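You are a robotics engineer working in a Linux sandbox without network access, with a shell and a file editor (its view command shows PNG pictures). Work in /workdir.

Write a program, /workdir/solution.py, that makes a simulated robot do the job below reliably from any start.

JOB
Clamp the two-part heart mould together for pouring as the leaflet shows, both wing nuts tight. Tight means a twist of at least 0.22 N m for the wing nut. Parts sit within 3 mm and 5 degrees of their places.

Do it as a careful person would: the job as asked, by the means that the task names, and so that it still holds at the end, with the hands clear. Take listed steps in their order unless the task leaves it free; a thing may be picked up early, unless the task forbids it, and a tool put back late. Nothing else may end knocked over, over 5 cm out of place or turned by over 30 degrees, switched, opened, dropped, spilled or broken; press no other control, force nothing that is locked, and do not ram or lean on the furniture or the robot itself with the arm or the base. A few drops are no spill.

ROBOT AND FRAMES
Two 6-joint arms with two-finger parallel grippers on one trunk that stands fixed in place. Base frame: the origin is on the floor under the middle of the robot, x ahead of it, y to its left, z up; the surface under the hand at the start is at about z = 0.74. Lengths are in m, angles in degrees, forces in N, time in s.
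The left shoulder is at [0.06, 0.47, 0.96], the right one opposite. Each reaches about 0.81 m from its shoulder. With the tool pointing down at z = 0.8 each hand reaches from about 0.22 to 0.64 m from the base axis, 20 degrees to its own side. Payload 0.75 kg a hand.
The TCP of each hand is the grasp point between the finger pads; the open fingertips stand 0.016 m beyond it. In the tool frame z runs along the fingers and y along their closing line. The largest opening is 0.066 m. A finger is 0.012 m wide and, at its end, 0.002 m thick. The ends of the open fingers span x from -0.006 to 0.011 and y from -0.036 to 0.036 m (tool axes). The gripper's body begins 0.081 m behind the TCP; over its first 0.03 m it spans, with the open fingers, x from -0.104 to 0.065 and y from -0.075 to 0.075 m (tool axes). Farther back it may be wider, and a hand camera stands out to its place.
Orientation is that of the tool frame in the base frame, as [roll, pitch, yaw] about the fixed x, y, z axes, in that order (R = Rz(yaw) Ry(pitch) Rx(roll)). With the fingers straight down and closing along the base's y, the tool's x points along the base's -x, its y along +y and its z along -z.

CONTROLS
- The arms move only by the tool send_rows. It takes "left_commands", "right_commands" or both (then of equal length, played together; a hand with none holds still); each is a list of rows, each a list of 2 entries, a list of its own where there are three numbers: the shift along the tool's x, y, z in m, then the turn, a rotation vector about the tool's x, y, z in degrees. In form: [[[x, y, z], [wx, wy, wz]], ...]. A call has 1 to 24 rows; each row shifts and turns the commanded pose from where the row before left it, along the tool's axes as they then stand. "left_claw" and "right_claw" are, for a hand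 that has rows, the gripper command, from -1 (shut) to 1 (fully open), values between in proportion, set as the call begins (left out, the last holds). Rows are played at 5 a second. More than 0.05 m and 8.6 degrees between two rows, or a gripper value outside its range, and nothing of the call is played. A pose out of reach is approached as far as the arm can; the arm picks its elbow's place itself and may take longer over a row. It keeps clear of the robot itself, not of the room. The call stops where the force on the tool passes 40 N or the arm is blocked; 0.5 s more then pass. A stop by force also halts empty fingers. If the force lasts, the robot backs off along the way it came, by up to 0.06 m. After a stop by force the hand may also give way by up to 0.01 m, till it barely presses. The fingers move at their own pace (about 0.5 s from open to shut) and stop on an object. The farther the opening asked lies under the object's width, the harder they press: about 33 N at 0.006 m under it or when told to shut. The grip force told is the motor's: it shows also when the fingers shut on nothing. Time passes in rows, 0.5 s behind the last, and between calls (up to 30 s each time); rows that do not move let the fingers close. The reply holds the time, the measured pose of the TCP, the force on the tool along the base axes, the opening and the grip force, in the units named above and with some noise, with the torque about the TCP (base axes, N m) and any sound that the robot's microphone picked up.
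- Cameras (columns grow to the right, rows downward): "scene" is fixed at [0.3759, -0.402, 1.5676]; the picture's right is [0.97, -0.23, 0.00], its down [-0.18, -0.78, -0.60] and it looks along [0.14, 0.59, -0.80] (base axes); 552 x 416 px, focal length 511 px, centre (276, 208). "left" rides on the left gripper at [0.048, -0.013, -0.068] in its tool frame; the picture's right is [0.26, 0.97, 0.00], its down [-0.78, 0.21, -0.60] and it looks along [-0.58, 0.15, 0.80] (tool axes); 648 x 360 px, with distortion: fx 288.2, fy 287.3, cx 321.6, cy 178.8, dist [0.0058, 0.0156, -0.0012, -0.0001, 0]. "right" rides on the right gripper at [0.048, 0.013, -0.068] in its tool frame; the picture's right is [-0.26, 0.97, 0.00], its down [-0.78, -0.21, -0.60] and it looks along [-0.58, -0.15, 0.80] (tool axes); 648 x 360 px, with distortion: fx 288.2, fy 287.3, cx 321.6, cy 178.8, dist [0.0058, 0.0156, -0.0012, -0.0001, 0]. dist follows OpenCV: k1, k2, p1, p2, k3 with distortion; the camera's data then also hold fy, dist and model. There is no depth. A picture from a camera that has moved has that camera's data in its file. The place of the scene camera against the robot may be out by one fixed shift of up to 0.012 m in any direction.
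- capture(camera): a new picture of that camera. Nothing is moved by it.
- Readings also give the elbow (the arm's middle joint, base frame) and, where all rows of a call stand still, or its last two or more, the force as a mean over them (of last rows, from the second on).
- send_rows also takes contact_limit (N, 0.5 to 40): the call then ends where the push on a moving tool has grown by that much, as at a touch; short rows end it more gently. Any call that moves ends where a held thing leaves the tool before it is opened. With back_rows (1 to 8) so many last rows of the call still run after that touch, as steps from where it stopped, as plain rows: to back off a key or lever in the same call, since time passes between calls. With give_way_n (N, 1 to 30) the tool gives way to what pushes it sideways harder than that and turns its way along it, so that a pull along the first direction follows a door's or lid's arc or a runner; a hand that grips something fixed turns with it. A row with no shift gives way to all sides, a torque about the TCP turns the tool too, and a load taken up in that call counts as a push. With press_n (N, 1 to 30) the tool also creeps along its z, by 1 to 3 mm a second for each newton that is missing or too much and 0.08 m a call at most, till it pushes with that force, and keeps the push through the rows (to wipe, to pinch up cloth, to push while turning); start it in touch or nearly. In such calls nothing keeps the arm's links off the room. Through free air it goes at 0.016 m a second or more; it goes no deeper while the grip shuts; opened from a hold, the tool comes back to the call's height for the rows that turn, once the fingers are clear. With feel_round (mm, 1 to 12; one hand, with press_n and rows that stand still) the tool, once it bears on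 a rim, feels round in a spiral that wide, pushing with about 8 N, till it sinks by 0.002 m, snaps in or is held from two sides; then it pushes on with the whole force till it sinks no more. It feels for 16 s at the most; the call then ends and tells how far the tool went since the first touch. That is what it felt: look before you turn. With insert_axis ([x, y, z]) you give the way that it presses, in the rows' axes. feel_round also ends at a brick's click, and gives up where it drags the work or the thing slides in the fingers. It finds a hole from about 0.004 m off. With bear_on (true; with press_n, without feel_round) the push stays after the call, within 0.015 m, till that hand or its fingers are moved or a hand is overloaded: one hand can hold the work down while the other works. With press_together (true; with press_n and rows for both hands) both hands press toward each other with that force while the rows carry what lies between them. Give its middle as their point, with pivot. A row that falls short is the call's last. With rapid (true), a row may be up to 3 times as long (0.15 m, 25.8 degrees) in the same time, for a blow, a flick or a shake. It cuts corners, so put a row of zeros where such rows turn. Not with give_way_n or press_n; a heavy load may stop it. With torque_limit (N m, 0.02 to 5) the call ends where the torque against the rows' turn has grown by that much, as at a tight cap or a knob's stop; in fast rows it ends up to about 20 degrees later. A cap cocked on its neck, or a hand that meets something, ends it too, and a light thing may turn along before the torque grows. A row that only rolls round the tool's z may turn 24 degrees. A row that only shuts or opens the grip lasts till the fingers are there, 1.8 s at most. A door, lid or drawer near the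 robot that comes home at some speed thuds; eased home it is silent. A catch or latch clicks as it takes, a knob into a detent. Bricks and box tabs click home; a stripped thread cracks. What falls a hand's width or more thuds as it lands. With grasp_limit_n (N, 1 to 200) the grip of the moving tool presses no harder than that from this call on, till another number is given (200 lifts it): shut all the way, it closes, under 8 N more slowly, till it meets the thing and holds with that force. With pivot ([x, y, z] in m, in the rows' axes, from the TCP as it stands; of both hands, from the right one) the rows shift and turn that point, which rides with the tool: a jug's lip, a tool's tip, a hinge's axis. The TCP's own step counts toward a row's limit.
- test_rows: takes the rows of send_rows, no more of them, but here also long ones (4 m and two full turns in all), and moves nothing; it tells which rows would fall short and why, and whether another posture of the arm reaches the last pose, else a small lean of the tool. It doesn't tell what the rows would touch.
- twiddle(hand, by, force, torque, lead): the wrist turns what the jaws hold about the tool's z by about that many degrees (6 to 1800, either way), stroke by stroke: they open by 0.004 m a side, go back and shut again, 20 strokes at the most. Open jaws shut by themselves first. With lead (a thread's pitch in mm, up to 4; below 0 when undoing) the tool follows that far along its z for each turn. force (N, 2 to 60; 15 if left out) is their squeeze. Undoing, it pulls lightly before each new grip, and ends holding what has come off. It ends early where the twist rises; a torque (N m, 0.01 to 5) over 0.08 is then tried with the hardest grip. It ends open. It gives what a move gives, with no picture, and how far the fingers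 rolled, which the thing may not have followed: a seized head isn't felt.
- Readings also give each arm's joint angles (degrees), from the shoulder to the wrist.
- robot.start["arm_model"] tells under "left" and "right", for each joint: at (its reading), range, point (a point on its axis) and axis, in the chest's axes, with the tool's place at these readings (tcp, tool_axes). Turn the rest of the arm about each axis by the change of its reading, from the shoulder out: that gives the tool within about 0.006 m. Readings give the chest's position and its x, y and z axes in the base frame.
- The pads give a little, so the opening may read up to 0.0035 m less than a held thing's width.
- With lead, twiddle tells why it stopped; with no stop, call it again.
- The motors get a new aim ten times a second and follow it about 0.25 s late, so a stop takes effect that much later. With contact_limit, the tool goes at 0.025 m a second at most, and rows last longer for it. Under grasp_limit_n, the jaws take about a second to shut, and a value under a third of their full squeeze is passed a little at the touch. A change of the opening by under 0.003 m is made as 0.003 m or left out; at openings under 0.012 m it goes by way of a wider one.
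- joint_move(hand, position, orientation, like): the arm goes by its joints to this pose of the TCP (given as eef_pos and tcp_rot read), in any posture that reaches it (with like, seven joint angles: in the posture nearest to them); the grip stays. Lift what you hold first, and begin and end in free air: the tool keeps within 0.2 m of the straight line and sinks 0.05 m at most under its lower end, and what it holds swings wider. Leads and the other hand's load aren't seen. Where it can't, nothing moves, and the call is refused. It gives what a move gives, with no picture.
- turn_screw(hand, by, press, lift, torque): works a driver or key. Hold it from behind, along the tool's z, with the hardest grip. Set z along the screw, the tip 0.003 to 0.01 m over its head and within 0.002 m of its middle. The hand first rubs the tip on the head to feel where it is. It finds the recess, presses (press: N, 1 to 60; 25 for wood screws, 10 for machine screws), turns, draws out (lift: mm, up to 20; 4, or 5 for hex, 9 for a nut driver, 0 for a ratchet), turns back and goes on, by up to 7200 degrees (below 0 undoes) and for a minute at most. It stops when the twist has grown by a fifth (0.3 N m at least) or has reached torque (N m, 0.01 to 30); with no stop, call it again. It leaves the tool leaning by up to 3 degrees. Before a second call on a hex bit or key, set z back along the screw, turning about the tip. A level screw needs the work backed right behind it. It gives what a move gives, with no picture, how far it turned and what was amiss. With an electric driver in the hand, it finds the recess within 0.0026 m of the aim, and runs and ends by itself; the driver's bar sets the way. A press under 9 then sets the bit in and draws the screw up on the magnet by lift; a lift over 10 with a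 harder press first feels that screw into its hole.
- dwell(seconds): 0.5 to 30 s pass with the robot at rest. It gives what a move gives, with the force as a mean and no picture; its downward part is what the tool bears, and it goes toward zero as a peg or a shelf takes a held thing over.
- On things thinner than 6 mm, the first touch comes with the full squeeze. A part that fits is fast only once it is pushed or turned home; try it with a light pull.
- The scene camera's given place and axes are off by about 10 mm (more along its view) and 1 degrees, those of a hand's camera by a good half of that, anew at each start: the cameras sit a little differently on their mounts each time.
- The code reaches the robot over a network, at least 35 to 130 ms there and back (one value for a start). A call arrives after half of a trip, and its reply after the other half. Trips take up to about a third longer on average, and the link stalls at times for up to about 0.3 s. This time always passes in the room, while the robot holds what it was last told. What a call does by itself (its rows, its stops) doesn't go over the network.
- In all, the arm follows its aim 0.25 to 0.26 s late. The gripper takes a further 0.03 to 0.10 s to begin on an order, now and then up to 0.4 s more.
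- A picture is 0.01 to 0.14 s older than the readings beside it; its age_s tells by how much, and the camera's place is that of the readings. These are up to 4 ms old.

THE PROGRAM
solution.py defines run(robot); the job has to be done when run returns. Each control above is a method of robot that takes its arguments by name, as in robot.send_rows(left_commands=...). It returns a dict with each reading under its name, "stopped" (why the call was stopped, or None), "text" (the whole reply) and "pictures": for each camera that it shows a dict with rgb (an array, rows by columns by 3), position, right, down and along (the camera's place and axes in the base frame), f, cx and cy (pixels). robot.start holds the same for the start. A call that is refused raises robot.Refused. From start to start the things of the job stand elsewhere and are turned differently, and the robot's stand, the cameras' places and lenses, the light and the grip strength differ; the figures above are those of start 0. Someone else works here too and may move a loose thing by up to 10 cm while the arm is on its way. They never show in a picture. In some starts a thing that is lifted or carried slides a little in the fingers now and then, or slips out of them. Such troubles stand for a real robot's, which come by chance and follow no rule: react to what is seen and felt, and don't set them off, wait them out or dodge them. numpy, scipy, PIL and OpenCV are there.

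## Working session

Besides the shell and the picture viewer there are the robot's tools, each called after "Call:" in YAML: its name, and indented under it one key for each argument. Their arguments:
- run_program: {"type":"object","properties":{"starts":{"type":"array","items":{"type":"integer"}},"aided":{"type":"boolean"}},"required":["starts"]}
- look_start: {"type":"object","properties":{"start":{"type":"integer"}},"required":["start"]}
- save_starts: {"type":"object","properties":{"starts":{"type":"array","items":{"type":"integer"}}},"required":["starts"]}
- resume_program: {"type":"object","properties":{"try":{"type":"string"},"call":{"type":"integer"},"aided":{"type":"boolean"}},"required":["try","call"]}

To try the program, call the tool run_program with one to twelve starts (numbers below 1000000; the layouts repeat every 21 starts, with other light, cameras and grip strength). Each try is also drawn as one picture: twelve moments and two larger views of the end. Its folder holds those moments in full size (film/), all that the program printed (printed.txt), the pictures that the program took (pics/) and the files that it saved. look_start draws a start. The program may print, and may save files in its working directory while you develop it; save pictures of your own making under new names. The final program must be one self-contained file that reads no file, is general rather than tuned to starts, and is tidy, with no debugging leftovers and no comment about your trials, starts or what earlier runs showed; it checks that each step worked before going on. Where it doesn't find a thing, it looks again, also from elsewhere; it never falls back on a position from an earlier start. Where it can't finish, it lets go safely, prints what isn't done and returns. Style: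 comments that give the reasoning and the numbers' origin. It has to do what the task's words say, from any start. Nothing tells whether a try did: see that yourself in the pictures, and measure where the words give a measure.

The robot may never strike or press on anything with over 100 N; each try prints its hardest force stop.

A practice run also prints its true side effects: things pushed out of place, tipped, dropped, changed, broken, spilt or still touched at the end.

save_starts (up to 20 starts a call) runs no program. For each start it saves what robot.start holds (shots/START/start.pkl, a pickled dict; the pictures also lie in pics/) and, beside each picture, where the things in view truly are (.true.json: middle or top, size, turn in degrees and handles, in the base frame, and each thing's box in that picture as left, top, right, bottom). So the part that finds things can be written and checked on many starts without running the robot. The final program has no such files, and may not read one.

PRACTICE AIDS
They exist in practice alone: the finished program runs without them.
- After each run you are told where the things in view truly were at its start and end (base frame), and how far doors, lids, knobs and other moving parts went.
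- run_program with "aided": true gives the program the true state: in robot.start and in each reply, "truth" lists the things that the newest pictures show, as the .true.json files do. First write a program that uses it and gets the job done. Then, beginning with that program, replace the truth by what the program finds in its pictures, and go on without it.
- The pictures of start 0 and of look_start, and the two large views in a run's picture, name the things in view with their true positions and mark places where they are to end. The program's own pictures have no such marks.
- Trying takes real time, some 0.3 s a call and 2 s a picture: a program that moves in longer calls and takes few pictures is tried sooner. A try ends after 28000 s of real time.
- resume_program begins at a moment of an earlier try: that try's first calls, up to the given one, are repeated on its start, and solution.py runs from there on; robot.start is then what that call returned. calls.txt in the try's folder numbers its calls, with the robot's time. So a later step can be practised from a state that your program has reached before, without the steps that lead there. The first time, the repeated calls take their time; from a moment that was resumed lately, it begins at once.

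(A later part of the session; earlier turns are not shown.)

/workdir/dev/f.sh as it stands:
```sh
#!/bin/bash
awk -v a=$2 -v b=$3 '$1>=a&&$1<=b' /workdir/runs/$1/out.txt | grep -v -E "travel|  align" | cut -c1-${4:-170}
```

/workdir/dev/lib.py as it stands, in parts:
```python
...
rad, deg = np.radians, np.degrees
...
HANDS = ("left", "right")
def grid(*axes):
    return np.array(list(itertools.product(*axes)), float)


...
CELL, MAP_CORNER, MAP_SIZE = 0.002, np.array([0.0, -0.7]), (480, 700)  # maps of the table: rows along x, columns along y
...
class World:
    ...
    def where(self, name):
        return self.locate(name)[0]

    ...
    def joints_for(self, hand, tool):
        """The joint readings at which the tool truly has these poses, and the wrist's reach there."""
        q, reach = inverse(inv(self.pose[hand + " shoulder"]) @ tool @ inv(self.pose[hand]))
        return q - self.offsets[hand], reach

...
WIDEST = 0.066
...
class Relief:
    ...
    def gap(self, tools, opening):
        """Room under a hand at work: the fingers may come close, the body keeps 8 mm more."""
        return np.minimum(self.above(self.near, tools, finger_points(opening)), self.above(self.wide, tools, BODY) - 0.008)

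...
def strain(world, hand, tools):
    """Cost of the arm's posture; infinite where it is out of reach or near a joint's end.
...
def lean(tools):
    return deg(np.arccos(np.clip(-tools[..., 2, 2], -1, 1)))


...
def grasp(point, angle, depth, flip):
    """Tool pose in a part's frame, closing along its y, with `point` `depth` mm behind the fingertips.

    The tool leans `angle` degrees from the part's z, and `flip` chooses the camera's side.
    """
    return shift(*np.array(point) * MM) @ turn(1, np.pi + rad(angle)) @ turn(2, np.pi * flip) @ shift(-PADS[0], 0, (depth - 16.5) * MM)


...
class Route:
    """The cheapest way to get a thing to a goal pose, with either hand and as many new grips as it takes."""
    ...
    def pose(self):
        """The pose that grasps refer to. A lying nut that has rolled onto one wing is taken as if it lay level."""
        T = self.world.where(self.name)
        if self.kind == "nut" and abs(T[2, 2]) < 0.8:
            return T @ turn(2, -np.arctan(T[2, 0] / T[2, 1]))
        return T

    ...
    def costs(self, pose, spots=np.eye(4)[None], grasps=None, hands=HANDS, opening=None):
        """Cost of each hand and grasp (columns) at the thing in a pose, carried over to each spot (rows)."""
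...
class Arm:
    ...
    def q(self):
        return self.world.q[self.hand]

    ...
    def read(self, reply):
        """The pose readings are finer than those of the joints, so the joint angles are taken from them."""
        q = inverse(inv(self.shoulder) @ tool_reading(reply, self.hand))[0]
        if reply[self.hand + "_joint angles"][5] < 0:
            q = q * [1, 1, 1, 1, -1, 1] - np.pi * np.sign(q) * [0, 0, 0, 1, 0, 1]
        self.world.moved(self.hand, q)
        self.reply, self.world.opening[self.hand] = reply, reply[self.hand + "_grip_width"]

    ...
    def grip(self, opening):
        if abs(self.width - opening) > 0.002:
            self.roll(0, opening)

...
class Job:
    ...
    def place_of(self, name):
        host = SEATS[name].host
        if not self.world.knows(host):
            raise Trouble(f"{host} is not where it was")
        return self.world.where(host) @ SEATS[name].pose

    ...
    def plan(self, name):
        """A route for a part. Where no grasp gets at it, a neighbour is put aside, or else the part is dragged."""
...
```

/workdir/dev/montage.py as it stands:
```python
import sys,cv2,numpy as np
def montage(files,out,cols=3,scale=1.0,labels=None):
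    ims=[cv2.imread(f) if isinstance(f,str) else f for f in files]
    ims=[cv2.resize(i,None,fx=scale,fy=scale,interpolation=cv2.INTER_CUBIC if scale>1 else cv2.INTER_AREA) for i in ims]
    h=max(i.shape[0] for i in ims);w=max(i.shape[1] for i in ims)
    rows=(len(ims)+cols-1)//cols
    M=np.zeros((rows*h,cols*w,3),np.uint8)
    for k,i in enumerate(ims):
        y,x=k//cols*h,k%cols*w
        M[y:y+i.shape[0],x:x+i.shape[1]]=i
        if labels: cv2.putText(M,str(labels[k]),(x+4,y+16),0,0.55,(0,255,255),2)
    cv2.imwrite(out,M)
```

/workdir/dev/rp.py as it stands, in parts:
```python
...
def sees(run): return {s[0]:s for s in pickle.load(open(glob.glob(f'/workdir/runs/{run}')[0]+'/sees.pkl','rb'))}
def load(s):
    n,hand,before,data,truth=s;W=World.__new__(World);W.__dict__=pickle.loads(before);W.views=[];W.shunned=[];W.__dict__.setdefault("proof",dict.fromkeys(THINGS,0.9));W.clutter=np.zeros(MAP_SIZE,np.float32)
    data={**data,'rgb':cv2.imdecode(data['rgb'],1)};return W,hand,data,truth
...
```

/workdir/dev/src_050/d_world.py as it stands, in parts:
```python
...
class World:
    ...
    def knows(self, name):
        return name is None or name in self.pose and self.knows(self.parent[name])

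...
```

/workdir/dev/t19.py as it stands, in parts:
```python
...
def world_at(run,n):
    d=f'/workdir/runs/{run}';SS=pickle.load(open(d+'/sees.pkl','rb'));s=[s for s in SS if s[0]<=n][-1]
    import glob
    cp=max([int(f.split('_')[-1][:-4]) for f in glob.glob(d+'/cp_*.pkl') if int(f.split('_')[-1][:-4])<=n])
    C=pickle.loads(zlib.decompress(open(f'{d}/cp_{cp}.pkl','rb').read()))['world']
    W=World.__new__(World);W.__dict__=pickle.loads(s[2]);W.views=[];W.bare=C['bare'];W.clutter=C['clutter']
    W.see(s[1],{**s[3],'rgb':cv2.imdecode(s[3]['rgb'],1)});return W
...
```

```bash
cd /workdir/dev; ./f.sh 050_start254 525 566 200; echo; ./f.sh 050_start269 347 402 200; cat mo.py
```

```text
 525   see r nut 2^:0.86/143[-2.   1.5 -0.3  0.3  1.2]
 525 destination [0.33 0.09 0.74] False
 530   see r base:0.96/36[-1.8  0.8 -0.2 -0.1  0.2] nut 2^:0.83/145[-2.6  0.6  0.1  1.8  1.4]
 532   advance [(-0.2, -0.0, 10.4), (-0.3, 0.9, -0.8)]
 534   advance [(0.2, 1.2, 3.2), (0.1, 0.6, -0.3)]
 540   see r base:0.97/44[-1.8  2.6 -0.2 -0.   0.2] nut 2:0.85/84[-2.5  2.4  0.5  0.7  0. ]
 540 route nut 2 left 0.2 False [ 0.  4. 26.] 5.0
 545   see l base:0.95/116[-1.8  2.6 -0.2 -0.   0.2] pink!:0.17/48 nut 2!:0.00/67
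 545 TROUBLE nut 2 does not show
 552   found nut 2 0.84 [0.23 0.09 0.74]
 552   see l base:0.94/34[-1.8  2.6 -0.2 -0.   0.2] nut 2:0.96/36[-1.6  2.8  0.5  0.   0. ]
 555   see l base:0.84/166[-1.8  2.6 -0.2 -0.   0.2] pink!:0.38/77
 555 route nut 2 left inf False [ 0.  3. 26.] 0.0
 555 TROUBLE nut 2 is out of reach
 561   see l base:0.95/165[-1.8  2.6 -0.2 -0.   0.2] pink!:0.18/78
 564   found nut 2 0.85 [0.23 0.09 0.74]
 564   see l base:0.98/129[-1.8  2.6 -0.2 -0.   0.2] pink!:0.16/47 blue:0.97/78 bar:0.90/157 block:0.88/50 nut 1:0.67/37 nut 2:0.97/36[-1.5  3.1  0.5  0.3  0. ]
 564 route nut 2 left 46.6 False [  1. -19.  18.] 10.0

 347   see r blue:0.97/158[ 5.6 -0.9  0.1  0.2  0.2]
 347 placed? blue True [0.3  0.1  0.09 0.11 0.04 0.37]
 347 ===== lay the bar on t=339.2 real=556
 347 route bar right 12.8 False [-47.   8.  26.] 40.0
 351   see r bar:0.80/164[ 5.2 -1.5  0.  -0.3  0.1]
 354   see r bar:0.70/142[ 5.1 -1.5  0.1 -0.3  0.1]
 356   advance [(-0.1, 1.2, 5.5), (0.7, -0.3, 1.0)]
 359   advance [(1.4, -0.2, 10.1), (1.0, 0.4, 6.0), (2.5, 1.2, 5.8)]
 360   drag [ 3.35 -1.36  0.55] [15.4, 9.3, -4.3]
 361   drag [ 3.99 -1.27  0.74] [15.3, 9.9, -4.6]
 362   drag [ 3.09 -1.15  0.92] [14.6, 9.1, -4.2]
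 363   drag [ 3.98 -0.72  0.81] [14.2, 7.5, -5.3]
 364   drag [ 0.79  0.44 -2.89] [12.6, 9.1, -6.1]
 369   see r bar:0.83/183[ 4.9 -1.8  0.  -0.2  0.1]
 372   see r base:0.68/50[ 4.9 -0.9 -0.3 -0.2  0.1] bar:0.90/220[ 4.9 -1.7  0.1 -0.3  0.1]
 372 route bar right 29.4 True [-75.   7.  15.] 45.0
 375   see r bar:0.77/178[ 5.  -1.7  0.  -0.3  0.1]
 378   see r bar:0.80/158[ 5.  -1.6  0.  -0.3  0.1]
 379   advance [(-0.0, 1.0, 1.2)]
 382   advance [(-2.6, -6.6, 7.7), (-0.8, -3.0, 4.2), (0.9, -0.8, 0.3)]
 383 width 0.0
 387 TROUBLE missed bar
 393   see r base:0.66/49[ 4.8 -0.9 -0.3 -0.2  0.1] bar!:0.20/220
 396   found bar 0.79 [ 0.68 -0.02  0.75]
 396   see r base:0.60/52[ 4.8 -0.9 -0.3 -0.1  0.1] bar:0.79/220[ 5.3 -1.3 -0.5 -0.6 -0.3]
 400   see l base:0.94/204[ 4.8 -1.  -0.4 -0.2  0.1] pink!:0.00/79
 400 route bar left inf False [-11.   0.  19.] 50.0
 400 TROUBLE bar is out of reach
# mo.py run n n ... [run n n ...]   (crop=x0,y0,x1,y1 in 648x360 px)
import sys,cv2,glob
from montage import montage
ims=[];crop=None
for a in sys.argv[1:]:
    if a.startswith('crop='): crop=[int(int(v)*1.5) for v in a[5:].split(',')]
    elif '_' in a: d=glob.glob('/workdir/runs/'+a)[0]
    else:
        im=cv2.imread(f'{d}/v{int(a):04d}.jpg')
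        if crop: im=im[crop[1]:crop[3],crop[0]:crop[2]].copy();cv2.putText(im,a,(4,22),0,.8,(255,255,255),2)
        ims.append(im)
w=ims[0].shape[1];cols=2 if len(ims)<=4 and not crop else 3 if len(ims)<=9 and not crop else 4
montage(ims,'/workdir/view/a.png',cols,min(1.5,1600/cols/w))
```

```bash
cd /workdir/dev; export OMP_NUM_THREADS=1; python mo.py 050_start269 351 354 369 372 375 378 393 396 400; grep -n "" /workdir/runs/050_start269/calls.txt | sed -n '354,390p' | cut -c1-220
```

```text
354:354 349.7 s capture
355:355 350.9 s joint_move
356:356 351.7 s joint_move
357:357 352.6 s joint_move
358:358 353.4 s joint_move
359:359 354.2 s joint_move
360:360 355.1 s joint_move
361:361 356.0 s joint_move
362:362 356.9 s joint_move
363:363 357.8 s joint_move
364:364 358.7 s joint_move
365:365 359.5 s joint_move
366:366 360.4 s joint_move
367:367 362.0 s send_rows
368:368 363.1 s dwell
369:369 363.2 s capture
370:370 365.4 s joint_move
371:371 366.5 s dwell
372:372 366.6 s capture
373:373 372.7 s joint_move
374:374 373.8 s dwell
375:375 373.9 s capture
376:376 375.2 s joint_move
377:377 376.3 s dwell
378:378 376.4 s capture
379:379 377.4 s joint_move
380:380 378.3 s joint_move
381:381 379.1 s joint_move
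382:382 380.0 s joint_move
383:383 381.8 s send_rows
384:384 383.8 s send_rows
385:385 384.7 s joint_move
386:386 385.6 s joint_move
387:387 386.6 s joint_move
388:388 387.4 s joint_move
389:389 388.3 s joint_move
390:390 389.2 s joint_move
```

View /workdir/view/a.png

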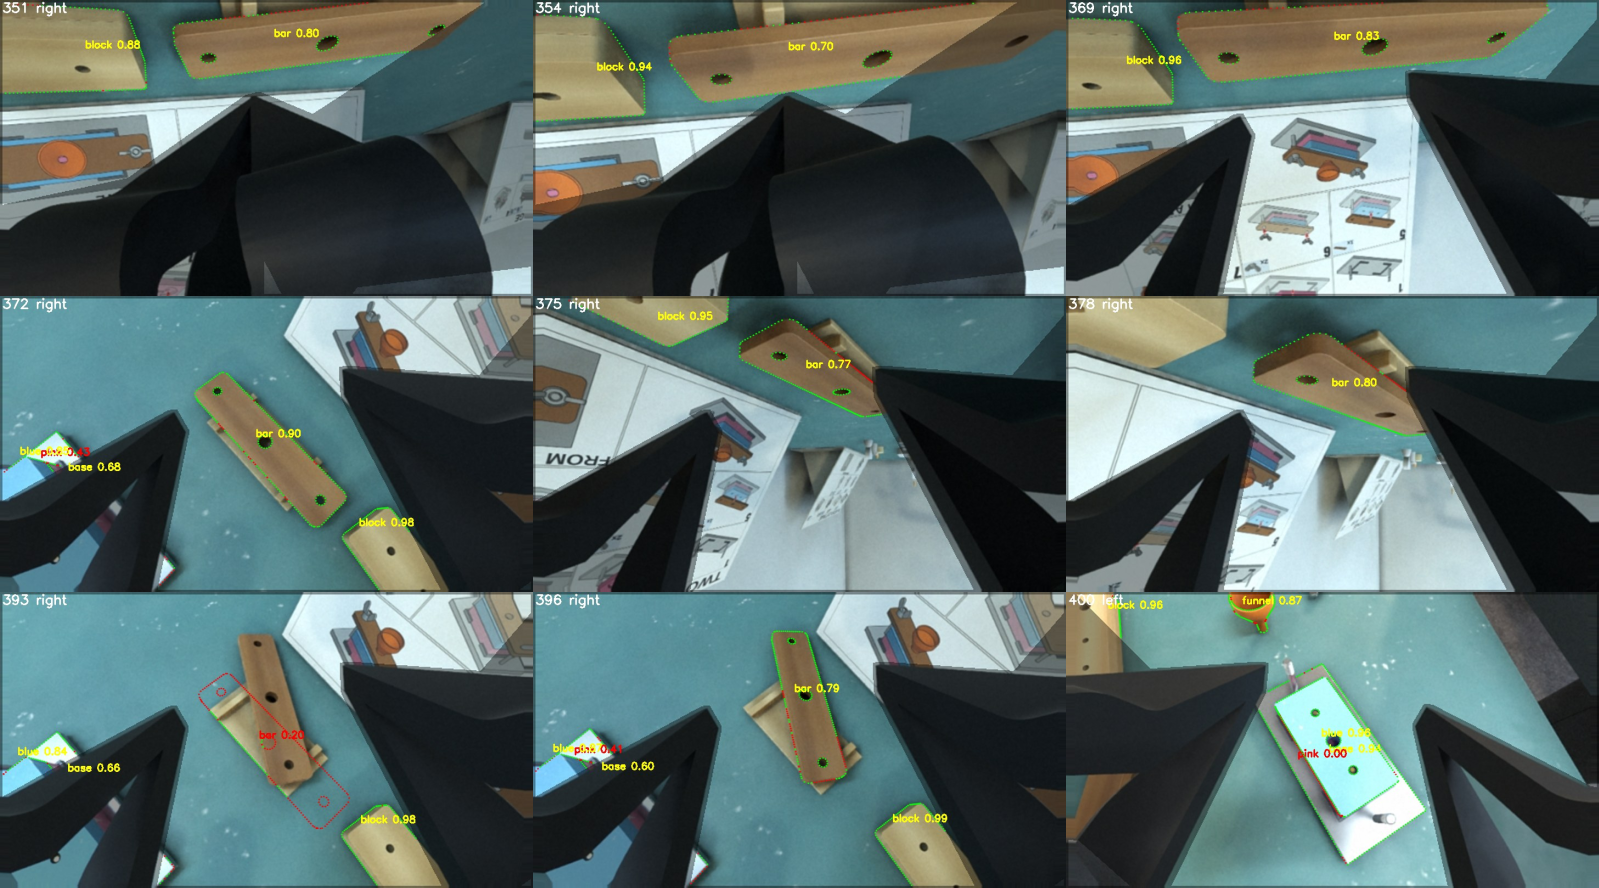

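```bash
cd /workdir/runs; python - <<'E'
import glob,re
for d in sorted(glob.glob('04[2-79]_start*')+glob.glob('050_start*')):
    L=open(d+'/out.txt').read().splitlines()
    out=[];on=False;rough=False
    for l in L:
        if '===== lay the bar' in l: on=True
        elif '=====' in l: on=False
        if not on: continue
        m=re.search(r'route bar (\w+) (\S+) (\w+) \[(.*)\] (\S+)',l)
        if m: out.append(f"| {m[1][0]} {m[2]} {'R' if m[3]=='True' else ''} x{m[4].split()[0]} l{m[5][:-2]}"); rough|=m[3]=='True'
        elif '  drag' in l and (not out or out[-1]!='drag'): out.append('drag'); rough=True
        elif ' width ' in l: out.append('w'+l.split()[-1][2:6])
        elif 'TROUBLE' in l: out.append('!'+l.split('TROUBLE')[1].strip()[:14])
        elif 'DROP' in l: out.append('(forced)')
    if rough: print(d[:3],d[9:],int(d[9:])%21,' '.join(out)[:230])
E
```

```text
042 63 0 | l 13.5 R x88. l36 w0433 | l 0.1  x5. l5 w043
042 64 1 | l 12.8 R x88. l36 w0434 | l 0.0  x3. l0 w0429
042 68 5 | l 15.2 R x88. l36 w0435 | r 2.9  x-41. l15 w0429
042 71 8 | l 15.5 R x87. l31 w0437 | r 1.7  x6. l10 w0431
042 74 11 | r 12.0  x-45. l35 drag | r 16.8 R x41. l36 w0432 | r 0.0  x3. l0 w043
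042 79 16 | l 13.8 R x89. l40 w0433 | r 0.8  x6. l10 w0429 !bar slipped ou | l 13.8 R x-69. l15 w0433 | r 0.4  x0. l10 w0429
042 83 20 | r 16.9 R x-85. l44 w043 | l 0.2  x2. l5 w0428
043 100 16 | l 13.7 R x89. l40 w0435 | r 0.4  x0. l10 w043
043 103 19 | r 14.9 R x88. l36 w0435 | r 0.0  x3. l0 w0429
043 139 13 | r 10.2  x-46. l40 drag | r 20.2 R x88. l36 w0437 | r 5.2  x50. l25 w043
043 84 0 | l 13.3 R x87. l31 w0433 | l 0.1  x5. l5 w0429
043 88 4 | r 13.9 R x87. l31 w0432 | r 0.1  x3. l0 w0429
043 92 8 | l 15.4 R x87. l31 w0437 | l 2.6  x29. l20 w0429
043 95 11 | r 11.8  x-45. l35 drag | r 17.2 R x39. l32 w0074 !missed bar | r 14.2 R x-83. l36 w0435 | r 0.0  x3. l0 w0429
043 97 13 | r 10.2  x-46. l40 drag | r 20.7 R x-82. l36 w044 | r 5.2  x50. l25 w0428
044 101 17 | r 12.7  x-47. l40 drag | r 20.5 R x87. l40 w0436 | r 1.6  x7. l15 w0429
044 104 20 | r 16.9 R x-85. l44 w0429 | l 0.2  x5. l5 w0429
044 181 13 | r 10.1  x-46. l40 drag | r 20.0 R x88. l36 w0434 | r 5.2  x50. l25 w0428
044 85 1 | l 12.8 R x88. l36 w0433 | l 0.0  x3. l0 w0429
044 89 5 | l 15.1 R x88. l36 w0429 | r 1.4  x7. l15 w0429
044 96 12 | r 18.3 R x89. l40 w0435 !stopped in row | l 3.9  x-43. l20 w0429
044 99 15 | r 13.6 R x87. l31 w0437 | r 0.0  x3. l0 w0429
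045 130 4 | r 14.1 R x87. l31 w0436 | r 0.1  x3. l0 w0429
045 137 11 | r 12.0  x-45. l35 drag | r 17.2 R x42. l40 w0435 | r 0.0  x3. l0 w043
045 143 17 | r 12.5  x-46. l40 drag | r 19.7 R x88. l40 w0437 | r 1.6  x7. l15 w0429
045 148 1 | l 12.8 R x88. l36 w0433 !bar slipped ou | l 12.5 R x88. l36 w043 | l 0.0  x3. l0 w0428 !bar slipped ou | l 9.6 R x3. l0 w0428 | l 0.0  x3. l0 w0428
045 152 5 | l 15.8 R x88. l36 w0435 | r 3.3  x47. l15 w043
045 159 12 | r 18.3 R x89. l40 w0429 | r 4.7  x49. l20 w0429
045 189 0 | l 13.2 R x87. l31 w0437 | l 0.1  x5. l5 w0428 !bar slipped ou
046 134 8 | l 15.5 R x87. l31 w0437 !bar slipped ou | l 15.0 R x88. l36 w0437 !bar slipped ou | l 14.6 R x89. l40 w0437 | r 1.7  x0. l10 w0429
046 163 16 | l 13.7 R x89. l40 w0433 | r 0.3  x2. l5 w043
046 202 13 | r 10.1  x-46. l40 drag | r 21.4 R x86. l31 w044 | r 5.1  x50. l25 w043
046 62 20 | r 16.8 R x-85. l44 w0428 | l 0.2  x5. l5 !bar does not s | l 14.6 R x88. l40 w0436 !bar slipped ou | l inf  x-11. l50 !bar is out of  | l inf  x-11. l50 !bar is out of  | l inf  x-11. l50 !bar is out of  | l inf  x-11. l50 !bar 
046 78 15 | r 14.1 R x88. l36 w043 | r 0.0  x3. l0 w0429
046 80 17 | r 12.7  x-47. l40 drag | r 18.2 R x88. l40 w0439 | r 1.6  x7. l15 w0428
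046 82 19 | r 14.9 R x88. l36 w0436 | r 0.1  x3. l0 w0428
047 169 1 | l 12.8 R x88. l36 w0432 | l 0.0  x3. l0 w043
047 172 4 | r 14.5 R x42. l36 w043 | r 0.0  x3. l0 w043
047 173 5 | l 15.9 R x88. l36 w0432 | r 3.3  x47. l15 w0429
047 176 8 | l 15.4 R x87. l31 w0434 | l 2.6  x29. l20 w043
047 180 12 | r 18.3 R x88. l40 w0435 | l 2.2  x27. l15 w043
047 184 16 | l 13.7 R x89. l40 w0432 | r 2.1  x9. l20 w0429
047 185 17 | r 12.6  x-47. l40 drag | r 22.3 R x86. l36 w0438 !joint_move was !joint_move was !joint_move was !joint_move was !stopped (right !joint_move was !stopped (right !stopped (right !stopped (right !stopped (right !stopped (right
047 188 20 | r 16.9 R x-85. l44 w0428 !bar slipped ou | r 16.5 R x-85. l44 w0428 | l 0.2  x5. l5 w0428
047 210 0 | l 13.2 R x87. l31 w0435 | l 0.1  x5. l5 w0429
047 221 11 | r 11.9  x-45. l35 drag | r 19.5 R x41. l40 w0429 | r 0.0  x3. l0 w0429
047 223 13 | r 10.1  x-46. l40 drag | r 21.1 R x87. l36 w0434 | r 5.1  x50. l25 w043
049 242 11 | r 12.1  x-45. l35 drag | r 18.7 R x62. l36 w0433 (forced) !bar slipped ou | r 0.0  x3. l0 w0429
049 245 14 | l 14.4 R x85. l36 w0428 (forced) !bar slipped ou | l 14.8 R x86. l40 w0432 | l 1.0  x-1. l15 w0428
049 246 15 | r 14.1 R x85. l36 w0432 (forced) !bar slipped ou | r 9.7 R x3. l0 w0428 | r 0.0  x3. l0 w0428
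049 247 16 | l 13.8 R x86. l40 w0429 | r 0.8  x6. l10 w0429
049 248 17 | r 29.3 R x-75. l45 w0 !missed bar | r 19.1 R x-79. l44 w0 !missed bar !bar is not whe | r 16.0 R x88. l36 w0428 | r 1.7  x7. l15 w0428
049 250 19 | r 15.0 R x85. l36 w0433 (forced) !bar slipped ou | r 0.0  x3. l0 w043
049 251 20 | r 17.7 R x-82. l44 w0435 | l 0.4  x0. l10 w043
049 253 1 | l 12.9 R x85. l36 w0431 !bar slipped ou | l 13.0  x53. l40 w0429 !bar slipped ou | l 0.0  x3. l0 w0429
050 242 11 | r 12.2  x-45. l35 drag | r 19.0 R x60. l36 w0429 (forced) !bar slipped ou | r 0.0  x3. l0 w0429
050 244 13 | r 10.2  x-46. l40 drag | r 21.2 R x82. l36 w0432 (forced) !bar slipped ou | r 13.9  x54. l45 w0429
050 252 0 | l 14.1 R x84. l31 w0429 | l 0.1  x5. l5 w0429
050 256 4 | r 13.7 R x40. l31 w0433 (forced) !bar slipped ou | r 0.1  x3. l0 w0428
050 260 8 | l 15.6 R x84. l31 w043 | l 2.6  x29. l20 w043
050 267 15 | r 13.6 R x84. l31 w0432 | r 0.0  x3. l0 w0429
050 269 17 | r 12.8  x-47. l40 drag | r 29.4 R x-75. l45 w0 !missed bar | l inf  x-11. l50 !bar is out of  | l inf  x-11. l50 !bar is out of  | l inf  x-11. l50 !bar is out of  | l inf  x-11. l50 !bar is out of  | l inf  x-11. l50 !bar is ou
050 272 20 | l 16.6 R x39. l36 w0429 | l 0.1  x5. l5 w0429
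```

```bash
cd /workdir/dev; export OMP_NUM_THREADS=1; cat t19.py | head -30; grep -n "PLATFORM" src/*.py | cut -c1-220; cat > t60.py <<'E'
from t19 import *
W=world_at('050_start254',564)
import pickle
SS=[s for s in pickle.load(open('/workdir/runs/050_start254/sees.pkl','rb')) if s[0]==564]
W=world_at('050_start254',564)
print(W.where('nut 2').round(3), {h:W.pose[h+' shoulder'][:3,3] for h in HANDS})
job=Job.__new__(Job);job.world=W
R=Route(W,'nut 2',job.place_of('nut 2'));print(R.cost)
T=R.pose()
for gs,name in ((R.grip.grasps,'fine'),(R.grip.rough,'rough')):
  tools=(T@R.grip.symmetries[:,None]@gs).reshape(-1,4,4); tools=tools[lean(tools)<58]
  for h in HANDS:
    s=strain(W,h,tools); g=R.relief.gap(tools,0.054); q,r=W.joints_for(h,tools)
    print(name,h,len(tools),'strain ok',np.isfinite(s).sum(),'gap ok',(g>-0.0002).sum(),'both',(np.isfinite(s)&(g>-0.0002)).sum())
    for k in np.flatnonzero(g>-0.0002)[::4][:8]: print('   ',lean(tools[k]).round(),tools[k][:3,2].round(2),deg(q[k]).round(),r[k].round(3),s[k].round(1))
    for k in np.flatnonzero(np.isfinite(s))[::4][:8]: print('  ok ',lean(tools[k]).round(),tools[k][:3,2].round(2),deg(q[k]).round(),(g[k]*1000).round(1),s[k].round(1))
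i=int((0.09-MAP_CORNER[1])/CELL)
print([(round(MAP_CORNER[0]+k*CELL,3),round(float(W.clutter[k,i]),3)) for k in range(0,int((0.3-MAP_CORNER[0])/CELL),3)])
E
python t60.py
```

```text
# world state of an upside-down nut: what does the planner do
import pickle,zlib,numpy as np,sys,time
from lib import *
np.set_printoptions(precision=2,suppress=True,linewidth=200)
def world_at(run,n):
    d=f'/workdir/runs/{run}';SS=pickle.load(open(d+'/sees.pkl','rb'));s=[s for s in SS if s[0]<=n][-1]
    import glob
    cp=max([int(f.split('_')[-1][:-4]) for f in glob.glob(d+'/cp_*.pkl') if int(f.split('_')[-1][:-4])<=n])
    C=pickle.loads(zlib.decompress(open(f'{d}/cp_{cp}.pkl','rb').read()))['world']
    W=World.__new__(World);W.__dict__=pickle.loads(s[2]);W.views=[];W.bare=C['bare'];W.clutter=C['clutter']
    W.see(s[1],{**s[3],'rgb':cv2.imdecode(s[3]['rgb'],1)});return W
if __name__=='__main__':
    W=world_at('044_start89',491);pickle.dump({k:v for k,v in W.__dict__.items() if k!='picture'},open('/tmp/w89.pkl','wb'))
    print(W.where('nut 1'))
    t=time.time();R=Route(W,'nut 1',W.where('base')@SEATS['nut 1'].pose);print(R.cost,R.rough,R.hand,time.time()-t)
    for spots,put,get,onward in R.stops:
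        over = MM - min(0, apply(put @ R.grip.symmetries @ R.grasp, finger_points(R.opening))[..., 2].min(1).max())
        c=R.costs(raised(put,over),spots,R.grasp[None],[R.hand],R.opening)[:,0]
        print(deg(np.arccos(put[2,2])).round(),over,c.min(),onward.min(),(c+onward).min(), lean(put@R.grip.symmetries@R.grasp))
src/d_world.py:52:PLATFORM = 0.18  # up to this x the robot's platform, 0.1 m high, overhangs the table
src/d_world.py:268:        in_view[:round((PLATFORM + 0.04) / CELL)] = False  # its shadow
src/d_world.py:270:        self.clutter[:round(PLATFORM / CELL)] = 0.1
src/d_world.py:445:                or name in self.last and place[0] > PLATFORM + 0.04 and self.clutter[tuple(((place - MAP_CORNER) / CELL).astype(int))] > 0.05
src/e_plan.py:212:        homeward = 0 if T[0, 3] < PLATFORM + 0.1 else np.arctan2(*(self.world.pose[hand + " shoulder"] - T)[1::-1, 3])
src/e_plan.py:227:        box = box[apply(T, box)[:, 0] > PLATFORM + 0.02]  # the rest may slide along under the platform
src/e_plan.py:292:                cost += (np.maximum(PLATFORM + 0.17 - spots[:, 0, 3], 0) / 0.05) ** 2  # a part is hard to get back from under it
src/g_job.py:312:        cramped = route.rough and route.kind in HOOKS and outline[:, 0].min() < PLATFORM + 0.02
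[[ 1.    0.07 -0.    0.23]
 [-0.07  1.   -0.    0.09]
 [ 0.    0.    1.    0.74]
 [ 0.    0.    0.    1.  ]] {'left': array([0.06, 0.47, 0.96]), 'right': array([ 0.06, -0.47,  0.96])}
inf
fine left 96 strain ok 74 gap ok 0 both 0
  ok  0.0 [ 0.  0. -1.] [ -64.   32.  105.   -2.   43. -156.] -45.0 0.2
  ok  5.0 [-0.01 -0.09 -1.  ] [ -63.   30.  109.   -6.   37. -152.] -43.9 0.0
  ok  10.0 [-0.01 -0.17 -0.98] [ -62.   28.  113.  -13.   31. -145.] -39.2 0.1
  ok  15.0 [-0.02 -0.26 -0.97] [ -60.   27.  117.  -22.   25. -135.] -42.3 0.6
  ok  20.0 [-0.02 -0.34 -0.94] [ -59.   26.  120.  -37.   20. -119.] -45.7 1.3
  ok  25.0 [-0.03 -0.42 -0.91] [-57.  26. 123. -59.  18. -96.] -49.5 2.1
  ok  30.0 [-0.03 -0.5  -0.87] [-55.  26. 126. -83.  18. -71.] -53.5 2.7
  ok  35.0 [-0.04 -0.57 -0.82] [ -54.   27.  129. -103.   22.  -50.] -57.8 2.9
fine right 96 strain ok 36 gap ok 0 both 0
  ok  0.0 [ 0.  0. -1.] [ 73.  65.  38.  -0.  76. -13.] -45.0 4.0
  ok  0.0 [ 0.  0. -1.] [ 73.  63.  43.  -0.  74. 167.] -45.0 4.3
  ok  5.0 [ 0.01  0.09 -1.  ] [ 72.  58.  54.   1.  64. 166.] -47.0 2.2
  ok  10.0 [ 0.01  0.17 -0.98] [ 72.  54.  62.   3.  54. 165.] -49.3 1.1
  ok  15.0 [ 0.02  0.26 -0.97] [ 71.  51.  69.   5.  45. 163.] -51.9 0.7
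  ok  20.0 [ 0.02  0.34 -0.94] [ 71.  48.  76.   8.  37. 160.] -54.7 0.4
  ok  25.0 [ 0.03  0.42 -0.91] [ 70.  46.  81.  13.  29. 155.] -57.8 0.3
  ok  30.0 [ 0.03  0.5  -0.87] [ 70.  45.  86.  21.  21. 146.] -61.1 1.0
rough left 20 strain ok 8 gap ok 0 both 0
  ok  46.0 [-0.19 -0.7  -0.69] [ -46.   32.  128. -102.   39.  -50.] -37.4 2.1
  ok  46.0 [ 0.19  0.7  -0.69] [-75.  60.  62.  19. 100.   3.] -79.5 0.3
rough right 20 strain ok 3 gap ok 0 both 0
  ok  46.0 [-0.1   0.72 -0.69] [64. 45. 94. 91. 22. 82.] -53.2 2.4
[(np.float64(0.0), 0.1), (np.float64(0.006), 0.1), (np.float64(0.012), 0.1), (np.float64(0.018), 0.1), (np.float64(0.024), 0.1), (np.float64(0.03), 0.1), (np.float64(0.036), 0.1), (np.float64(0.042), 0.1), (np.float64(0.048), 0.1), (np.float64(0.054), 0.1), (np.float64(0.06), 0.1), (np.float64(0.066), 0.1), (np.float64(0.072), 0.1), (np.float64(0.078), 0.1), (np.float64(0.084), 0.1), (np.float64(0.09), 0.1), (np.float64(0.096), 0.1), (np.float64(0.102), 0.1), (np.float64(0.108), 0.1), (np.float64(0.114), 0.1), (np.float64(0.12), 0.1), (np.float64(0.126), 0.1), (np.float64(0.132), 0.1), (np.float64(0.138), 0.1), (np.float64(0.144), 0.1), (np.float64(0.15), 0.1), (np.float64(0.156), 0.1), (np.float64(0.162), 0.1), (np.float64(0.168), 0.1), (np.float64(0.174), 0.1), (np.float64(0.18), 0.04), (np.float64(0.186), 0.04), (np.float64(0.192), 0.04), (np.float64(0.198), 0.04), (np.float64(0.204), 0.04), (np.float64(0.21), 0.04), (np.float64(0.216), 0.0), (np.float64(0.222), 0.0), (np.float64(0.228), 0.0), (np.float64(0.234), 0.0), (np.float64(0.24), 0.0), (np.float64(0.246), 0.0), (np.float64(0.252), 0.0), (np.float64(0.258), 0.0), (np.float64(0.264), 0.0), (np.float64(0.27), 0.0), (np.float64(0.276), 0.0), (np.float64(0.282), 0.0), (np.float64(0.288), 0.0), (np.float64(0.294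), 0.0)]
```

```bash
cd /workdir/runs; grep -hE "route (pink|blue|funnel|nut|pin)" 04[2-79]_start*/out.txt 050_start*/out.txt | sed 's/nut [12]/nut/;s/pin [12]/pin/' | awk '$5>21 && $5!="inf"{print $3,$5,$6}' | sort | uniq -c | tr '\n' ';'; echo; sed -n 255,275p ../dev/src/d_world.py; grep -n "STUD" ../dev/src/b_models.py | head -5; cd ../dev;  export OMP_NUM_THREADS=1; cat > t61.py <<'E'
from t19 import *
for run,n in (('050_start269',347),('050_start269',372),('046_start80',0),('049_start248',0),('050_start269',400)):
    import re
    if not n: n=[int(l.split()[0]) for l in open(f'/workdir/runs/{run}/out.txt') if 'route bar' in l and 'True' in l][0]
    W=world_at(run,n); job=Job.__new__(Job);job.world=W; job.drags=0
    T=W.where('bar'); print(run,n,'bar',T[:3,3].round(4),deg(np.arctan2(T[1,0],T[0,0])).round(), 'rest', W.knows('rest') and W.where('rest')[:3,3].round(3))
    R=Route(W,'bar',job.place_of('bar'))
    f=R.costs(R.pose(),grasps=R.grip.rough,opening=WIDEST)[0]+np.tile(R.grip.rough_costs,2)
    offs,sw=[0,30,55,76],[0,10,20,28]
    G=grid(np.r_[offs,-np.array(offs[1:])],[-1,1.8,3.5],np.r_[sw,-np.array(sw[1:])],[0,-6,6,-12,12],[0,-15,15,-30,30,-36,36,-40,40,-44,44,-48,48])
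    for k in np.argsort(f)[:4]: print('   ',f[k].round(1),k//len(G),G[k%len(G)])
    R=job.plan('bar'); print('  plan',R.hand,R.cost,R.pull, R.grasp[:3,3].round(3))
E
python t61.py
```

```text
      1 nut 21.7 True;      1 nut 23.8 True;      1 nut 24.6 True;      1 nut 24.7 True;      1 nut 25.6 True;      1 nut 27.7 False;      1 nut 29.0 True;      1 nut 29.5 True;      1 nut 35.7 False;      1 nut 36.3 False;      1 nut 36.5 False;      1 nut 37.1 False;      1 nut 38.2 False;      1 nut 39.3 False;      1 nut 41.2 False;      1 nut 42.5 False;      1 nut 44.5 False;      1 nut 46.6 False;      1 nut 50.3 False;      1 pin 24.3 True;
            known = np.zeros_like(bare)
            for name in self.things():
                for V, _ in shape_of(name).pieces:
                    picture.paint(known, apply(eye @ self.where(name), V), 1)
            cells = np.moveaxis(np.indices(MAP_SIZE), 0, -1) * CELL + MAP_CORNER
            points = apply(eye, np.dstack([cells, np.full(MAP_SIZE, TABLE)]))
            pixels = picture.project(points)
            seen = (picture.sample(picture.clear, pixels) > 0.99) & (points[..., 2] > 0)
            self.bare |= seen & (picture.sample(bare | cv2.dilate(known, np.ones((7, 7))), pixels) > 0)
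            in_view |= seen
        # Specks of paint are no obstacle. The rest is taken as 40 mm high at its edge, and as steep as the leaflet.
        taken = cv2.morphologyEx((~self.bare).astype(np.uint8), cv2.MORPH_OPEN, np.ones((5, 5)))
        inside = cv2.distanceTransform(taken, cv2.DIST_L2, 5) * CELL
        in_view[:round((PLATFORM + 0.04) / CELL)] = False  # its shadow
        self.clutter = (taken * np.minimum(0.04 + 1.8 * inside * in_view, 0.28)).astype(np.float32)
        self.clutter[:round(PLATFORM / CELL)] = 0.1

    def sight(self, picture, camera, name, shape, upset=None):
        """The best fit of a node within what is known of its pose, widened by an upset: (thing, further variances)."""
        expected, J = self.relative(camera, name)
        pixel = np.linalg.norm(expected[:3, 3]) / picture.f[0]
78:STUD, STUD_TOP, PIN_HOLE = 78, 69, 31  # studs and pin holes lie this far either side of the middle
81:STUDS = [lathe([(3.8, 12), (3.8, STUD_TOP - 1), (2.9, STUD_TOP)], s * STUD) for s in (-1, 1)]
85:    "base": Shape("grey", [(V, None) for V in [slab(194, 90, 0.3, 0, 12)] + FENCE + STUDS],
91:    "bar": Shape("brown", [(slab(188, 44, 6.5, 0, 8), OUTLINE)], [hole(4.63, 8, s * STUD) for s in (-1, 1)] + [hole(7.08, 8)], 4),Traceback (most recent call last):
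  File "/workdir/dev/t61.py", line 5, in <module>
    W=world_at(run,n); job=Job.__new__(Job);job.world=W; job.drags=0
  File "/workdir/dev/t19.py", line 6, in world_at
    d=f'/workdir/runs/{run}';SS=pickle.load(open(d+'/sees.pkl','rb'));s=[s for s in SS if s[0]<=n][-1]
                                            ~~~~^^^^^^^^^^^^^^^^^^^^
FileNotFoundError: [Errno 2] No such file or directory: '/workdir/runs/050_start269/sees.pkl'
```

```bash
cd /workdir/runs; ls 050_start269 | grep -v "^v" | head -20; tail -5 050_start269/out.txt | cut -c1-200; tail -c 600 050_start269/printed.txt; echo; tail -3 050_start269/calls.txt; cat ../dev/wrap.py; grep -c TROUBLE 050_start269/out.txt
```

```text
calls.txt
cp_0.pkl
cp_126.pkl
cp_170.pkl
cp_222.pkl
cp_347.pkl
film
film.png
out.txt
pics
printed.txt
solution.py
1061   see l 
1061 travel 1 0.012
1062 travel 1 0.012
1065   found bar 0.79 [ 0.68 -0.02  0.75]
1065   see r base:0.88/47[ 5.  -1.  -0.5 -0.2  0.1] block:0.98/130 funnel:0.98/25 bar:0.79/220[ 5.3 -1.8  0.  -0.7  0.2]

1063 1208.8 s joint_move
1064 1209.9 s dwell
1065 1210.0 s capture


# ---- development wrapper
import pickle, time, traceback, base64, copy, zlib
np.set_printoptions(precision=2, suppress=True, linewidth=200)
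OUT = open('out.txt', 'w'); DEV = dict(n=0, t=0, truth={}, log=[], sees=[], t0=time.time())
NAME = {'clamp base': 'base', 'pink mould half': 'pink', 'blue mould half': 'blue', 'clamp bar': 'bar', 'parts block': 'block', 'pouring funnel': 'funnel', 'wing nut': 'nut', 'core pin': 'pin'}
CEN = dict(base=34.5, pink=10, blue=9, bar=4, block=10, funnel=25, nut=10.5, pin=17)
def note(*a):
    _note(*a)
    if a and a[0]=='TROUBLE':
        DEV['tr']=DEV.get('tr',0)+1
        if DEV['tr']>MAXTR: raise KeyboardInterrupt
    if DEV['n']>MAXN and a[0]!='END': raise KeyboardInterrupt
def _note(*a): print(f"{DEV['n']:4d}", *[[round(float(x), 2) for x in v] if isinstance(v, list) and v and isinstance(v[0], float) else v for v in a], file=OUT, flush=True)
def state(job):
    views, job.world.views = job.world.views, []; pic = job.world.__dict__.pop('picture', None)
    s = dict(job={k: (None if k == 'route' else v) for k, v in job.__dict__.items() if k not in ('arms', 'world')}, world=job.world.__dict__, n=DEV['n'],
             arms={h: {k: ({a: b for a, b in v.items() if a not in ('pictures', 'truth', 'arm_model')} if k == 'reply' else v) for k, v in a.__dict__.items() if k not in ('robot', 'world')} for h, a in job.arms.items()})
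    s = pickle.dumps(s); job.world.views = views; return zlib.compress(s)
def checkpoint(job, label):
    note('=====', label, f"t={DEV['t']} real={time.time() - DEV['t0']:.0f}"); open(f"cp_{DEV['n']}.pkl", 'wb').write(state(job))
    if label == STOP_AT: raise KeyboardInterrupt
class Rec:
    def __init__(s, robot): s.r = robot; s.start = robot.start; s.Refused = robot.Refused
    def __getattr__(s, name):
        def f(**k):
            rep = getattr(s.r, name)(**k); DEV['n'] += 1; DEV['t'] = rep.get('t', DEV['t'])
            if 'truth' in rep and name == 'capture': DEV['truth'] = rep['truth']
            ex = [l for l in rep['text'].split('\n') if not l.startswith(('t:', 'left_', 'right_', 'chest', 'left j', 'right j', 'taken', 'stopped', 'stops so far'))]
            if ex: note('  TEXT', ex)
            DEV['log'].append((DEV['n'], name, k, {a: b for a, b in rep.items() if a not in ('pictures', 'text')}))
            return rep
        return f
def errors(W, names):
    out = {}
    for n in names:
        k = kind_of(n); C = [t for t in DEV['truth'] if NAME.get(t['name']) == k]
        if not C or not W.knows(n): continue
        T = W.where(n); c = apply(T, np.array([[0, 0, CEN[k] * MM]]))[0]; t = min(C, key=lambda t: np.linalg.norm(c - t['centre']))
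        out[n] = np.r_[(c - t['centre']) * 1e3, 0 if k in ROUND else (deg(np.arctan2(T[1, 0], T[0, 0])) - t['yaw'] + 90) % 180 - 90, deg(np.arccos(min(T[2, 2], 1))) - t['tilt']]
    return out
_see = World.see
def see(W, hand, data, survey=False):
    before = pickle.dumps({k: v for k, v in W.__dict__.items() if k not in ('views', 'bare', 'clutter', 'picture')})
    shown = _see(W, hand, data, survey); pic = W.picture; n = DEV['n']
    DEV['sees'].append((n, hand, before, {**data, 'rgb': cv2.imencode('.png', data['rgb'])[1]}, DEV['truth']))
    sc = 1.5; im = cv2.resize(np.clip(pic.rgb[..., ::-1] * (.6 + .4 * pic.clear[..., None]), 0, 255).astype(np.uint8), None, fx=sc, fy=sc, interpolation=cv2.INTER_CUBIC)
    for m, s in pic.sightings.items():
        if s.count:
            for u, w in zip(*s.marks): cv2.circle(im, tuple(np.round(((u + .5) * sc - .5) * 8).astype(int)), 7, (0, 255, 0) if w > .5 else (0, 0, 255), -1, cv2.LINE_AA, 3)
            u = s.marks[0].mean(0) * sc; cv2.putText(im, f'{m} {s.support:.2f}', (int(u[0]) - 20, int(u[1]) - 15), 0, .6, (0, 255, 255) if s.trusted() else (0, 0, 255), 2)
    cv2.putText(im, f'{n} {hand}', (4, 22), 0, .8, (255, 255, 255), 2); cv2.imwrite(f'v{n:04d}.jpg', im, [cv2.IMWRITE_JPEG_QUALITY, 88])
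    E = errors(W, shown); F = (W.watched, SEATS[W.watched].host) if W.watched else ()
    note('  see', hand[0], ' '.join(f"{m}{'' if s.trusted() else '!'}{'^' if W.parent.get(m) in HANDS else ''}:{s.support:.2f}/{s.count}" + (str(E[m].round(1)) if m in E and (m in F or np.abs(E[m][:3]).max() > 12) else '') for m, s in pic.sightings.items() if s.count and (m in F or survey or not s.trusted() and s.count > 30)))
    return shown
World.see = see
def run(robot):
    r = Rec(robot)
    try:
        if RESUME is None: job = Job(r)
        else:
            s = pickle.loads(zlib.decompress(base64.b64decode(RESUME))); job = Job.__new__(Job); job.__dict__ = s['job']; job.world = World.__new__(World); job.world.__dict__ = s['world']; job.arms = {}; DEV['n'] = s['n']
            for h in HANDS: a = job.arms[h] = Arm.__new__(Arm); a.__dict__ = s['arms'][h]; a.robot, a.world = r, job.world
        MAIN(job)
    except KeyboardInterrupt: pass
    except Exception: note(traceback.format_exc()); print(traceback.format_exc()[-300:])
    finally:
        note('END', f"t={DEV['t']} real={time.time() - DEV['t0']:.0f}"); pickle.dump(DEV['log'], open('log.pkl', 'wb')); pickle.dump(DEV['sees'], open('sees.pkl', 'wb'))
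def MAIN(job):
    try: job.assemble()
    except Unfinished as e: note('UNFINISHED', e); print('UNFINISHED', e)
    job.leave()
14
```

```bash
cd /workdir/runs; ls -l --time-style=full-iso 050_start269/{out.txt,v1065.jpg,v1061.jpg,calls.txt,film.png,printed.txt,solution.py} 050_start25{2,4}/{out.txt,film.png} | cut -c24-; free -m; cat /sys/fs/cgroup/memory.max /sys/fs/cgroup/memory.peak /sys/fs/cgroup/memory.events 2>/dev/null; dmesg 2>/dev/null | tail -3; df -h /workdir | tail -1; ls 050_start269/pics | wc -l; grep -c "see " 050_start269/out.txt;  grep -c "see " 050_start254/out.txt; grep -E "TROUBLE|=====" 050_start269/out.txt | tail -16 | cut -c1-80; sed -n 238,256p ../dev/src/d_world.py; grep -n "views" ../dev/src/d_world.py
```

```text
t 1324075 1970-01-01 00:00:00.000000000 +0000 050_start252/film.png
t   38722 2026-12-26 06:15:38.487292644 +0000 050_start252/out.txt
t 1292420 1970-01-01 00:00:00.000000000 +0000 050_start254/film.png
t   36616 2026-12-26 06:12:02.967283553 +0000 050_start254/out.txt
t   22460 1970-01-01 00:00:00.000000000 +0000 050_start269/calls.txt
t 1398783 1970-01-01 00:00:00.000000000 +0000 050_start269/film.png
t   30657 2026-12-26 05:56:39.449448007 +0000 050_start269/out.txt
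t       0 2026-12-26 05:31:26.784874145 +0000 050_start269/printed.txt
t  124907 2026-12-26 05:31:26.273877510 +0000 050_start269/solution.py
t   57173 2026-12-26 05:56:34.441830295 +0000 050_start269/v1061.jpg
t   70093 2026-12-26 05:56:39.449448007 +0000 050_start269/v1065.jpg
               total        used        free      shared  buff/cache   available
Mem:            3984         410        3074          13         775        3573
Swap:              0           0           0
/dev/vda        252G   21G   61G  25% /
514
254
237
 170 ===== set the second pin t=168.0 real=258
 222 ===== lay the blue half on t=217.2 real=335
 347 ===== lay the bar on t=339.2 real=556
 387 TROUBLE missed bar
 400 TROUBLE bar is out of reach
 410 TROUBLE bar is out of reach
 510 TROUBLE bar is out of reach
 521 TROUBLE bar is out of reach
 621 TROUBLE bar is out of reach
 632 TROUBLE bar is out of reach
 732 TROUBLE bar is out of reach
 743 TROUBLE bar is out of reach
 843 TROUBLE bar is out of reach
 854 TROUBLE bar is out of reach
 954 TROUBLE bar is out of reach
 965 TROUBLE bar is out of reach
        picture.hide_fingers(inv(self.pose[camera]), self.opening[hand])
        self.follow_mould(picture, camera)
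        shown = [name for name in self.things() if shape_of(name).colour and self.knows(name) and self.follow(picture, camera, name)]
        shown += [name for name in THINGS[:-1] if name not in self.pose and self.discover(picture, camera, name)]
        if survey:
            # A poor fit may be a look-alike, so the search for a better one goes on.
            shown += [name for name in THINGS[:-1] if 0 < self.proof[name] < 0.8 and self.parent[name] is None
                      and self.discover(picture, camera, name)]
            self.views.append((hand, self.q[hand], picture))
            picture.keep_only("table")
        return shown

    def chart(self):
        """Map the unknown things: wherever the survey's pictures show neither bare table nor a known thing."""
        in_view = np.zeros(MAP_SIZE, bool)
        for hand, q, picture in self.views:
            eye, bare = inv(self.tool_at(hand, q) @ self.pose[hand + " camera"]), (picture.colours["table"] > 0.5).astype(np.uint8)
            known = np.zeros_like(bare)
            for name in self.things():
89:        self.views, self.bare, self.clutter = [], np.zeros(MAP_SIZE, bool), np.zeros(MAP_SIZE, np.float32)
246:            self.views.append((hand, self.q[hand], picture))
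253:        for hand, q, picture in self.views:
```

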